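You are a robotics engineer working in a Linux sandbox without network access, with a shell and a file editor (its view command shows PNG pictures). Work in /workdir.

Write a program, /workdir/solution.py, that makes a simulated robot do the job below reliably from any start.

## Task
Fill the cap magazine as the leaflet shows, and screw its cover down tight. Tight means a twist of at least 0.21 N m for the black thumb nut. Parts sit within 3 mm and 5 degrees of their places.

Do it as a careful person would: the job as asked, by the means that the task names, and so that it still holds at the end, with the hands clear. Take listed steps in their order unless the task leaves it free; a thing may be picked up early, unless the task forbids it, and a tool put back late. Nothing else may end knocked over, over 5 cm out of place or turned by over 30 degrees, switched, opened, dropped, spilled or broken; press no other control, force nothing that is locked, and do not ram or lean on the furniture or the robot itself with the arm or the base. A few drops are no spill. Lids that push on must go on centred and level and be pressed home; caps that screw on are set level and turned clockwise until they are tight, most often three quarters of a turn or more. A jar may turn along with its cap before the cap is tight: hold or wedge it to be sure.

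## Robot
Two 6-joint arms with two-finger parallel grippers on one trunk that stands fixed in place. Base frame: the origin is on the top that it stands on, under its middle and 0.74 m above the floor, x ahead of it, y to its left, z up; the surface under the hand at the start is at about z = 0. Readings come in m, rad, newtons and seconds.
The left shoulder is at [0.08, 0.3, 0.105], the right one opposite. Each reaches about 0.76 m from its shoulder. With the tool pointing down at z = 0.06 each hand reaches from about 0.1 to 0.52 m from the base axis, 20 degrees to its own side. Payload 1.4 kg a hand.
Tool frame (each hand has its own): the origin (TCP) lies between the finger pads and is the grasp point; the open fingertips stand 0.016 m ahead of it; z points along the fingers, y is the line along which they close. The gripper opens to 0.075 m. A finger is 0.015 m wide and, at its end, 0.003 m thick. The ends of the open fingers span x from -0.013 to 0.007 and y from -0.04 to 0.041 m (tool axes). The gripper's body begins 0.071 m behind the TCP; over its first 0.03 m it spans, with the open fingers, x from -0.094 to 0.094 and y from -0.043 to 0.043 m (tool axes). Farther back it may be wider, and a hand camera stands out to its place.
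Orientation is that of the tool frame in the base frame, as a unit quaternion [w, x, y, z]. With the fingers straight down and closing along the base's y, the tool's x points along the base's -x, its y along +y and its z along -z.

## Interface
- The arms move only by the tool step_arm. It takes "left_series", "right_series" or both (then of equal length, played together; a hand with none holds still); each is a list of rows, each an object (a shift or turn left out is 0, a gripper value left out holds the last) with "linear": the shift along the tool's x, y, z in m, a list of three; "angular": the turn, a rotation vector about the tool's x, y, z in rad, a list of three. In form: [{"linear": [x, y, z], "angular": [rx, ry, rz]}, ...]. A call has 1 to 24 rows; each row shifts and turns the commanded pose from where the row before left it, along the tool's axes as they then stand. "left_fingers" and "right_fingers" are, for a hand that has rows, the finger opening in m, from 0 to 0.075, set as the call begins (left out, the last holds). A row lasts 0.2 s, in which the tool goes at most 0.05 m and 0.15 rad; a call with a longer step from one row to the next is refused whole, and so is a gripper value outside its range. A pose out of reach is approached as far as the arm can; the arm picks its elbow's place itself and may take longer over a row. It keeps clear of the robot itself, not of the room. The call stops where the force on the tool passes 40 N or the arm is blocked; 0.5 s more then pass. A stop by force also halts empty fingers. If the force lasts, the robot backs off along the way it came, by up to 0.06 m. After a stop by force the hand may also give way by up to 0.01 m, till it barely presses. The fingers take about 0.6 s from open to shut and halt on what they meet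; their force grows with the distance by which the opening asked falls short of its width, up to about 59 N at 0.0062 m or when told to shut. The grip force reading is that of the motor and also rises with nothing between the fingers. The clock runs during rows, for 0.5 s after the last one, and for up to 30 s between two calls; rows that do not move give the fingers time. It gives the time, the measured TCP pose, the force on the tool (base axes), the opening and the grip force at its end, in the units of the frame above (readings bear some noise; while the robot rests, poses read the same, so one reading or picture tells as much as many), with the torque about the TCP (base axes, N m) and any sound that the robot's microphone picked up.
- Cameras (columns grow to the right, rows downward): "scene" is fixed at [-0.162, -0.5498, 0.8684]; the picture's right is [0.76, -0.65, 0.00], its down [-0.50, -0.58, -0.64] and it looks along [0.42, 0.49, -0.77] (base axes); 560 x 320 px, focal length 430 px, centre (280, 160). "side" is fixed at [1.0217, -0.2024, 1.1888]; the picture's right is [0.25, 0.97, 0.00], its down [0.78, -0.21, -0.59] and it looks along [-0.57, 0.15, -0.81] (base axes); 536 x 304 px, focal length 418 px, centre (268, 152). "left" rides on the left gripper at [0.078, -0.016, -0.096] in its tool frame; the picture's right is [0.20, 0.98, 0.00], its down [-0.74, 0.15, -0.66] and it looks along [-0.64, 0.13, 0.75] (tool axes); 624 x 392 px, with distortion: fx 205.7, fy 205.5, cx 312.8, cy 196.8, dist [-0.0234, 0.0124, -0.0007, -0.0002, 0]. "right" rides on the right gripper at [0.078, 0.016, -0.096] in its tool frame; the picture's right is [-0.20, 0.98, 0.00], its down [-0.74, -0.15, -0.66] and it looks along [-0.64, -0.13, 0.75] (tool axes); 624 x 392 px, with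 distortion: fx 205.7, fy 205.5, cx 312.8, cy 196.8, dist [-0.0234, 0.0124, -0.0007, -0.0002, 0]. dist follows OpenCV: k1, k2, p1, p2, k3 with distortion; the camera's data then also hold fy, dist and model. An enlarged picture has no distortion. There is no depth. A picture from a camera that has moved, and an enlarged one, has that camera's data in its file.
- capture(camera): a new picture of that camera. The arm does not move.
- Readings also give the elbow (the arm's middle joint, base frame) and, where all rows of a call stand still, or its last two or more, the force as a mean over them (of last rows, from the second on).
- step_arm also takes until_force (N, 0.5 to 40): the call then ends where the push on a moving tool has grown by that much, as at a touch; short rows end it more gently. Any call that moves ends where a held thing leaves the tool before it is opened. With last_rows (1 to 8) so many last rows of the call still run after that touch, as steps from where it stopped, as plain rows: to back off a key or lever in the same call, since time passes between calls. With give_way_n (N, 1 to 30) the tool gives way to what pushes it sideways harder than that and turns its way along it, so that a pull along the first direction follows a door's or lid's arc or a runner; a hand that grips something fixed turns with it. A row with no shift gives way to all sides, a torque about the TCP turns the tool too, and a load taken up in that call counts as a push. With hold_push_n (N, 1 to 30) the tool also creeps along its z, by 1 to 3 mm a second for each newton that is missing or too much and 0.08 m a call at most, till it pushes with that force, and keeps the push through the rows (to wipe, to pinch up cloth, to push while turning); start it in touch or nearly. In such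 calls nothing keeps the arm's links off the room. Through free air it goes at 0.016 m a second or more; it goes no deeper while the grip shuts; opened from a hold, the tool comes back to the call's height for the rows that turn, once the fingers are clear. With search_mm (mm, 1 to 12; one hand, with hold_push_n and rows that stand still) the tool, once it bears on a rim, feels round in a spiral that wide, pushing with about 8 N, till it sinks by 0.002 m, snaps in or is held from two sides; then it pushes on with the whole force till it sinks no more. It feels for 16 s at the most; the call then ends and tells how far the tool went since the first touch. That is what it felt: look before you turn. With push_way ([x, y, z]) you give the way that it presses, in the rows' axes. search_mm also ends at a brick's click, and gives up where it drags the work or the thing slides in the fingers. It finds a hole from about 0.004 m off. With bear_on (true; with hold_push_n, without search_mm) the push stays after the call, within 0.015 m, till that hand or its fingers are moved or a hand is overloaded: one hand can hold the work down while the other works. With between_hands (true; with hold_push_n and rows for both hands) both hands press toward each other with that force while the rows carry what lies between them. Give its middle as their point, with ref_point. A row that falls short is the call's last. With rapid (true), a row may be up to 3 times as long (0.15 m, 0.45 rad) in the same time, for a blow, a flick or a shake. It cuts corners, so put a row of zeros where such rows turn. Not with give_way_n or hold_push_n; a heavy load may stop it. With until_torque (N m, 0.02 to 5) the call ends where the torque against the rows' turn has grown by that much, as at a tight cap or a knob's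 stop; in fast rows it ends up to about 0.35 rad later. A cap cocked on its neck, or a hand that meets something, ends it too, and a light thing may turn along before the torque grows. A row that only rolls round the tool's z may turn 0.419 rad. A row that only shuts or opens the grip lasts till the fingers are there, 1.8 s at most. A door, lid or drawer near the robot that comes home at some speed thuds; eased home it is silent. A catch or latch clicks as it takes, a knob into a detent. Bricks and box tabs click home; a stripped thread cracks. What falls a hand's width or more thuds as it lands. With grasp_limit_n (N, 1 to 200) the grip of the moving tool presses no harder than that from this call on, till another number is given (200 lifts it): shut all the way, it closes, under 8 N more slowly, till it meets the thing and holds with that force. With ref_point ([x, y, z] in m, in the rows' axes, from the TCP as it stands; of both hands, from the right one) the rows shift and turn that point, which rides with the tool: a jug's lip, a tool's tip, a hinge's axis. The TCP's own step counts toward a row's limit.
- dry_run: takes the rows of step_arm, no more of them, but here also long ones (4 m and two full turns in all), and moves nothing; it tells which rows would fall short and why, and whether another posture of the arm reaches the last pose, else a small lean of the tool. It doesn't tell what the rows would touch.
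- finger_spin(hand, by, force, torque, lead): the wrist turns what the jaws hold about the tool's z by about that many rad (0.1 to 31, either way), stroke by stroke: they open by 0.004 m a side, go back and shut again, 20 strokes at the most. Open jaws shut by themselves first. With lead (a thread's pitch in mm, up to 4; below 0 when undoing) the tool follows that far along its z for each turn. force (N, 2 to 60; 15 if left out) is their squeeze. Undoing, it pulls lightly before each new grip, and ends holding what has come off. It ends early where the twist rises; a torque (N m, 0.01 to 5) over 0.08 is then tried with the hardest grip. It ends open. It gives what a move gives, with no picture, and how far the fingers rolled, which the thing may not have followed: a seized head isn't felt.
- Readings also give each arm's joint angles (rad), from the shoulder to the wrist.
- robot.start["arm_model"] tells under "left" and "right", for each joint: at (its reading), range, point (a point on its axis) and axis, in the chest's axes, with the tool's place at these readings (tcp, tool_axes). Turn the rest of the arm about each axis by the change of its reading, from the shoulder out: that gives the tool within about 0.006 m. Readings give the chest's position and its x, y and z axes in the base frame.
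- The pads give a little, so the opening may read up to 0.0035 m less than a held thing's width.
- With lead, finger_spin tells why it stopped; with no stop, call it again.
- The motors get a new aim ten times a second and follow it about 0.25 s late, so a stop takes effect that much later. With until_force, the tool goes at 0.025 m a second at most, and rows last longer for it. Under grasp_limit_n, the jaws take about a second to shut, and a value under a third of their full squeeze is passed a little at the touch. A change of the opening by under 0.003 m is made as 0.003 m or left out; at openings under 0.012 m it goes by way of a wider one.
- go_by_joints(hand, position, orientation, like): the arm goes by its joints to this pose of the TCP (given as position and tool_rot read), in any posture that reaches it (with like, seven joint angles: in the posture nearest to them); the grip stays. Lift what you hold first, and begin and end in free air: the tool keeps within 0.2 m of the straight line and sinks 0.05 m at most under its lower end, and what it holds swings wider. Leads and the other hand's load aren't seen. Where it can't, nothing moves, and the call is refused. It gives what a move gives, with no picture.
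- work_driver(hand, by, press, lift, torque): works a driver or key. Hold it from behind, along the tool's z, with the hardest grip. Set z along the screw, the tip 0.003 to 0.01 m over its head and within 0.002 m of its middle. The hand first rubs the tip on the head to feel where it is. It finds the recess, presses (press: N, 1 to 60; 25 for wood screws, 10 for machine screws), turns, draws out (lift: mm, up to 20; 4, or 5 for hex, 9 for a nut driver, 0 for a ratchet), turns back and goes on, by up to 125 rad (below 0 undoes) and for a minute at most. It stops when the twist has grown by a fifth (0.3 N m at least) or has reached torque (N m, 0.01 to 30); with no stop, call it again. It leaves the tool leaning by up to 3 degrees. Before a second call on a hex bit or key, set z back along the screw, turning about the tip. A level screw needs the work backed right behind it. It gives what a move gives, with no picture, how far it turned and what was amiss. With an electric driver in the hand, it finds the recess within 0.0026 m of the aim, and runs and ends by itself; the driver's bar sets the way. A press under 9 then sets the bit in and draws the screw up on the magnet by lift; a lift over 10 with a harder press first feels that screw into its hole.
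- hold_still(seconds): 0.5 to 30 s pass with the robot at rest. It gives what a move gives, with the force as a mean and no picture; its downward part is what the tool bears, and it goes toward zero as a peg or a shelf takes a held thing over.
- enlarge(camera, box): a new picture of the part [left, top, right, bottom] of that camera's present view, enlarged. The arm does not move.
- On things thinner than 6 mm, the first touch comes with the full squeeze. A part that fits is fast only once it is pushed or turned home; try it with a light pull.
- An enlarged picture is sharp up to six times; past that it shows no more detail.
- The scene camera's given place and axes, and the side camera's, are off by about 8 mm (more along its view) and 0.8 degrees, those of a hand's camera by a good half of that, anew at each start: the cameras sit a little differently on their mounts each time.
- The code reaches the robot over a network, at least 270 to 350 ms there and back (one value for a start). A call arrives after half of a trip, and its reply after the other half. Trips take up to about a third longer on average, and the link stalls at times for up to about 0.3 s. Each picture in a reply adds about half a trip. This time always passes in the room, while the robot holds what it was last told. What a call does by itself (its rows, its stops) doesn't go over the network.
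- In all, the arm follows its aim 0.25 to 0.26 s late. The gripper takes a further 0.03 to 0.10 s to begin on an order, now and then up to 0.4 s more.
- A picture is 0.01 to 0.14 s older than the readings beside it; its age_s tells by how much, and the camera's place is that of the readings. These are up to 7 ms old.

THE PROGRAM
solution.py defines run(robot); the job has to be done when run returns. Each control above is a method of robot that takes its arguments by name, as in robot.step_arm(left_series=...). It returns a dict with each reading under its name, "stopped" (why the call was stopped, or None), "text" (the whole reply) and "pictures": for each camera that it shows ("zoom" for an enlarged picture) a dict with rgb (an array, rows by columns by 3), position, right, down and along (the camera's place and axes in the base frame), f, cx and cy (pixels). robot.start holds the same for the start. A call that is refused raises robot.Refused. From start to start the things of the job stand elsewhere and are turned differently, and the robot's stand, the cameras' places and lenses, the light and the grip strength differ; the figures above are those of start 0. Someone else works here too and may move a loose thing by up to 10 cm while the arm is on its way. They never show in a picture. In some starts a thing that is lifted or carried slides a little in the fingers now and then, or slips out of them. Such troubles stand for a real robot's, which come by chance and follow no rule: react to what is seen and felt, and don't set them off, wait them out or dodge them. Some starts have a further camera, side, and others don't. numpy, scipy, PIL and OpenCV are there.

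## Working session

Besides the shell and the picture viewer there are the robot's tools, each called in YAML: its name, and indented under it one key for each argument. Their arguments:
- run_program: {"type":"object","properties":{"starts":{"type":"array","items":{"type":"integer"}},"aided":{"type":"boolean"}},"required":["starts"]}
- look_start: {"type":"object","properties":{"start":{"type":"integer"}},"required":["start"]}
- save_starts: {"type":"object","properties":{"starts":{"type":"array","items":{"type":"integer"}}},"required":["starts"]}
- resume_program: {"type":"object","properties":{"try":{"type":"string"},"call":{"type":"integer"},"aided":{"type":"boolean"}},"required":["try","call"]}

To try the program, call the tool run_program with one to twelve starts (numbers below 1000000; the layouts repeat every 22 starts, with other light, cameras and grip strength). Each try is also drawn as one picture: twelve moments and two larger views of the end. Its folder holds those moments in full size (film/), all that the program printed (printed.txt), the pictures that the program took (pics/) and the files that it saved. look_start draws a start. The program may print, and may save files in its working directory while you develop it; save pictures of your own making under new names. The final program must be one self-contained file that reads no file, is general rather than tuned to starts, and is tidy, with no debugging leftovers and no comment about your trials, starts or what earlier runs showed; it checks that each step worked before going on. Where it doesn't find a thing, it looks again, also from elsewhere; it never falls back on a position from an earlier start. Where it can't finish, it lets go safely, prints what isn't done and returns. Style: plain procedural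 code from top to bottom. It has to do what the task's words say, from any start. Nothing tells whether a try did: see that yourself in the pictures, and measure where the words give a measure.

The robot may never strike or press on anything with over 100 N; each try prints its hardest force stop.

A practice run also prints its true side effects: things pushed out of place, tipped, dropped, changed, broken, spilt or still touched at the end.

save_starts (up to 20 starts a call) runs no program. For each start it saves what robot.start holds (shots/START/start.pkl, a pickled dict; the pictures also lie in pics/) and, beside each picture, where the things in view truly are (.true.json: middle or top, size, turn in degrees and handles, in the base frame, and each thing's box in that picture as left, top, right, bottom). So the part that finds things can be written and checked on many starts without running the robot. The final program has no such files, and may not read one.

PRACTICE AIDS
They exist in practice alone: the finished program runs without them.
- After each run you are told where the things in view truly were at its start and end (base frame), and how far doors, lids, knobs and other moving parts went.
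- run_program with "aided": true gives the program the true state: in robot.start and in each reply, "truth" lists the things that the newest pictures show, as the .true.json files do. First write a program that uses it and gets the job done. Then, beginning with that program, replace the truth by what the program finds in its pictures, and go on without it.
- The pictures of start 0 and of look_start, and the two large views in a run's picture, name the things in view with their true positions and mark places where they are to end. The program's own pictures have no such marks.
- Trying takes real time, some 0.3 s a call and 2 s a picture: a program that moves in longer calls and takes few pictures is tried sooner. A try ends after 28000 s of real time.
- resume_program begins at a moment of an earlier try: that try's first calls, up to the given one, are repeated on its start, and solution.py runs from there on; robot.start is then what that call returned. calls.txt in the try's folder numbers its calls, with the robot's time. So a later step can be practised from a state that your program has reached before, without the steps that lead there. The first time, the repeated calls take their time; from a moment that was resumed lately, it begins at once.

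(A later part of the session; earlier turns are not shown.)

View /tmp/a.png

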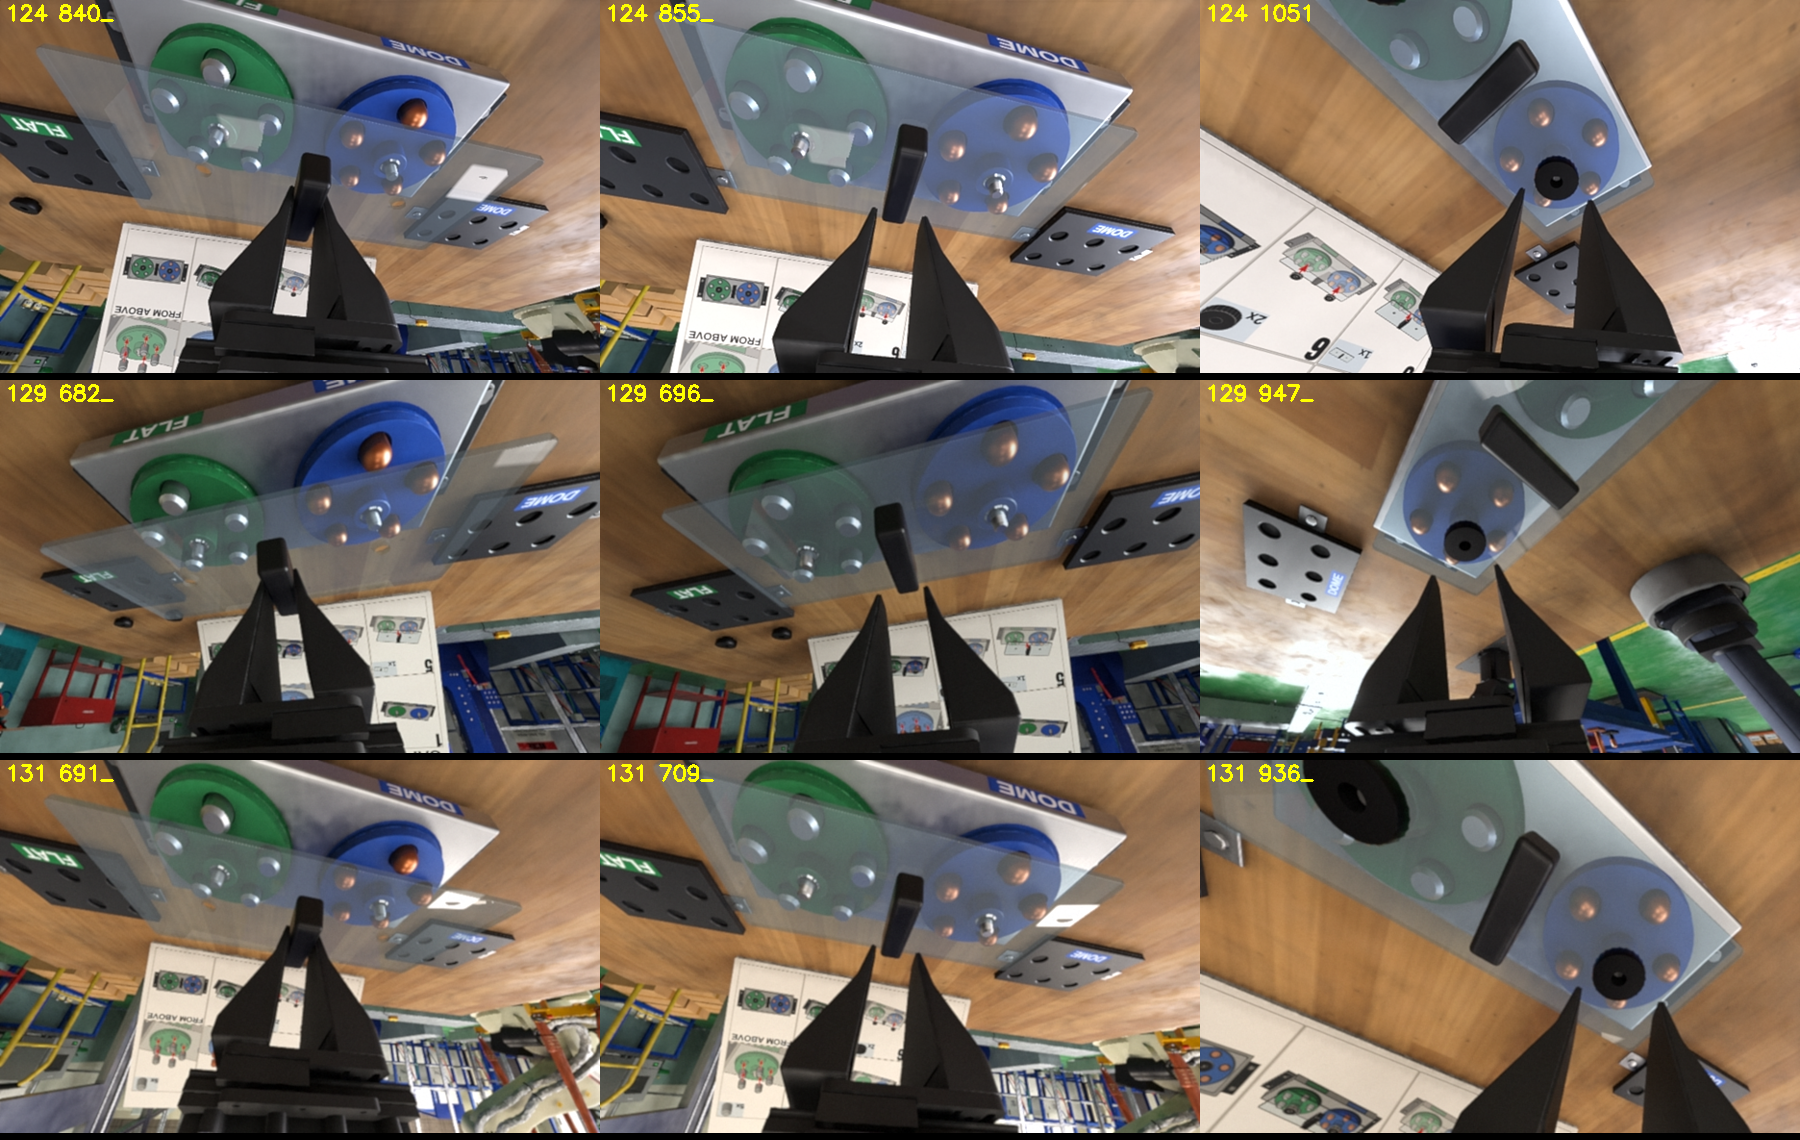

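View /tmp/b.png

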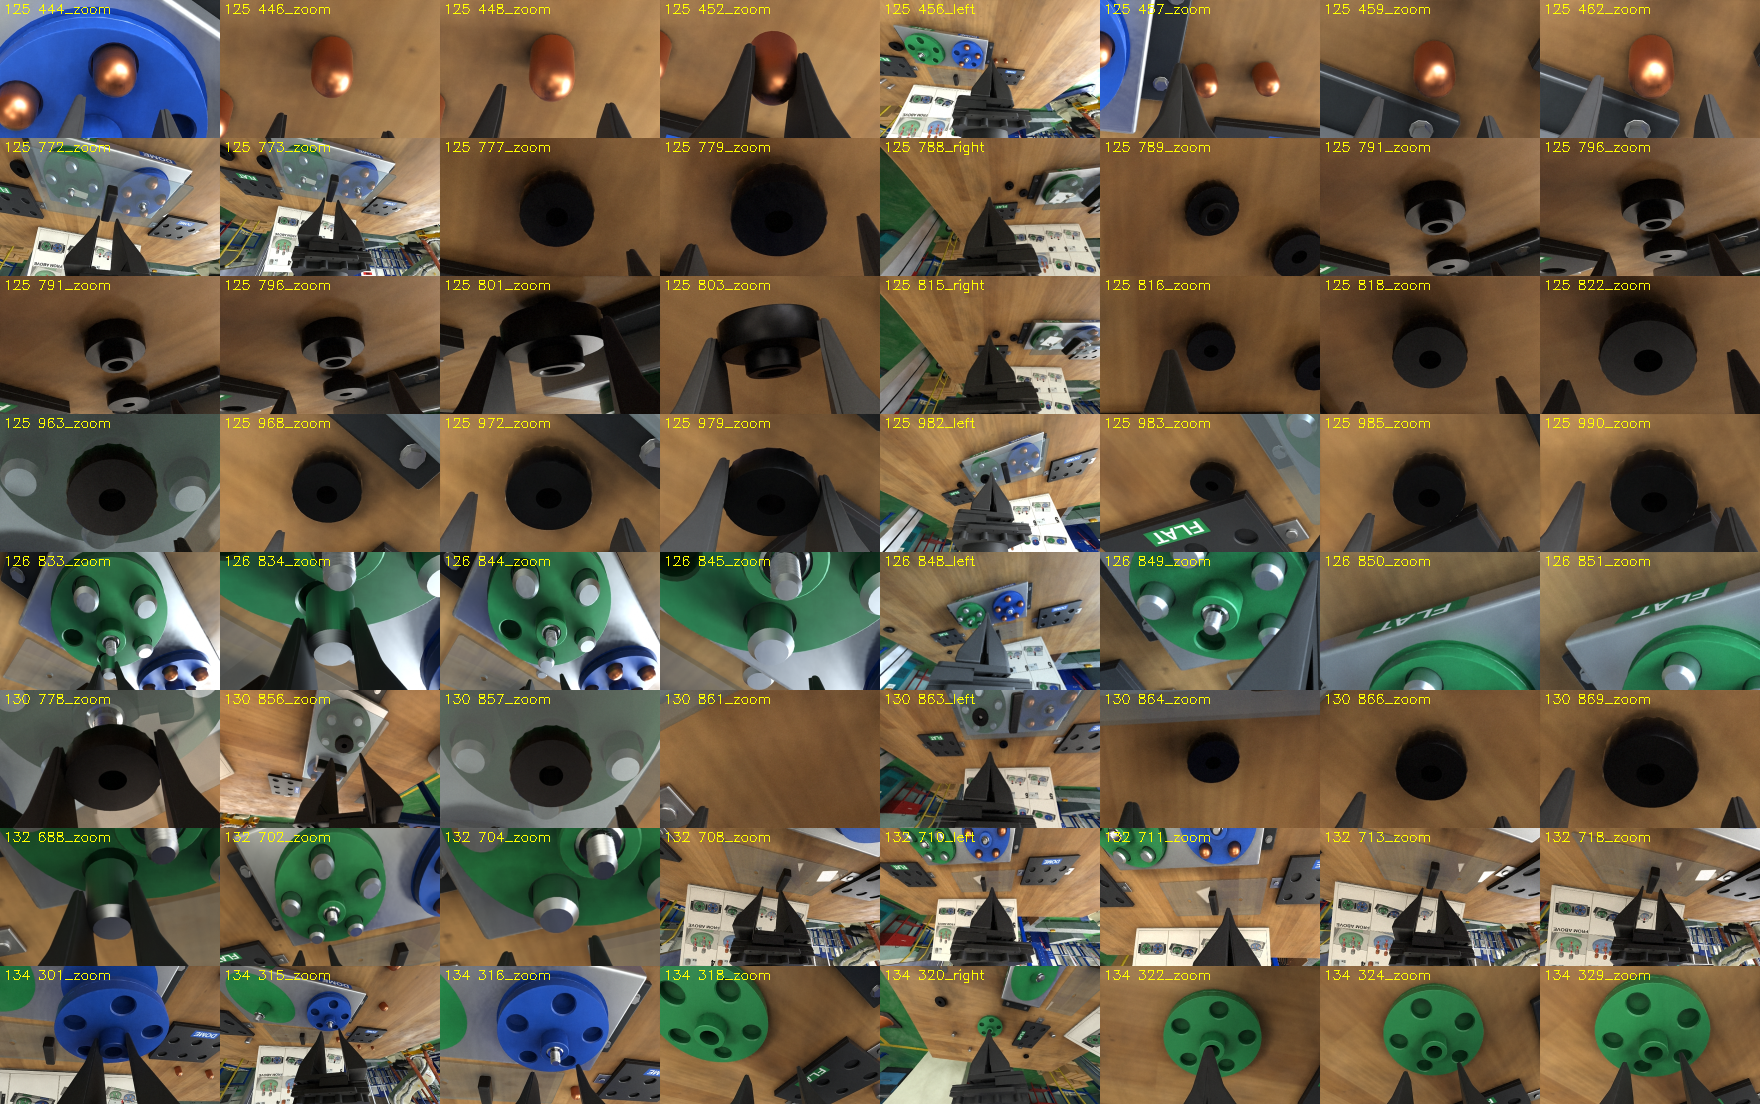

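```bash
cd /workdir && cmp solution.py dev/main.py && echo same_as_build; python3 -m py_compile solution.py && echo compiles; wc -l solution.py; grep -nE "open\(|truth|pickle|imwrite|np\.load|np\.save" solution.py; ls -d */ ; find . -path '*038*' -name 'solution.py' | head -3 | while read f; do cmp solution.py "$f" && echo "same as $f"; done; find . -path '*038*' -name printed.txt | sort | while read f; do echo "$f: $(tail -n 2 "$f" | tr '\n' ' ')"; done
```

```text
same_as_build
compiles
1805 solution.py
__pycache__/
dev/
pics/
runs/
shots/
src/
start0/
same as ./runs/038_start128/solution.py
same as ./runs/038_start132/solution.py
same as ./runs/038_start131/solution.py
./runs/038_start121/printed.txt: The magazine is filled and its cover is screwed down tight. 
./runs/038_start123/printed.txt: The magazine is filled and its cover is screwed down tight. 
./runs/038_start124/printed.txt: The magazine is filled and its cover is screwed down tight. 
./runs/038_start125/printed.txt: The magazine is filled and its cover is screwed down tight. 
./runs/038_start126/printed.txt: The magazine is filled and its cover is screwed down tight. 
./runs/038_start127/printed.txt: The magazine is filled and its cover is screwed down tight. 
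./runs/038_start128/printed.txt: The magazine is filled and its cover is screwed down tight. 
./runs/038_start129/printed.txt: The magazine is filled and its cover is screwed down tight. 
./runs/038_start130/printed.txt: The magazine is filled and its cover is screwed down tight. 
./runs/038_start131/printed.txt: The magazine is filled and its cover is screwed down tight. 
./runs/038_start132/printed.txt: The magazine is filled and its cover is screwed down tight. 
./runs/038_start134/printed.txt: The magazine is filled and its cover is screwed down tight. 
```

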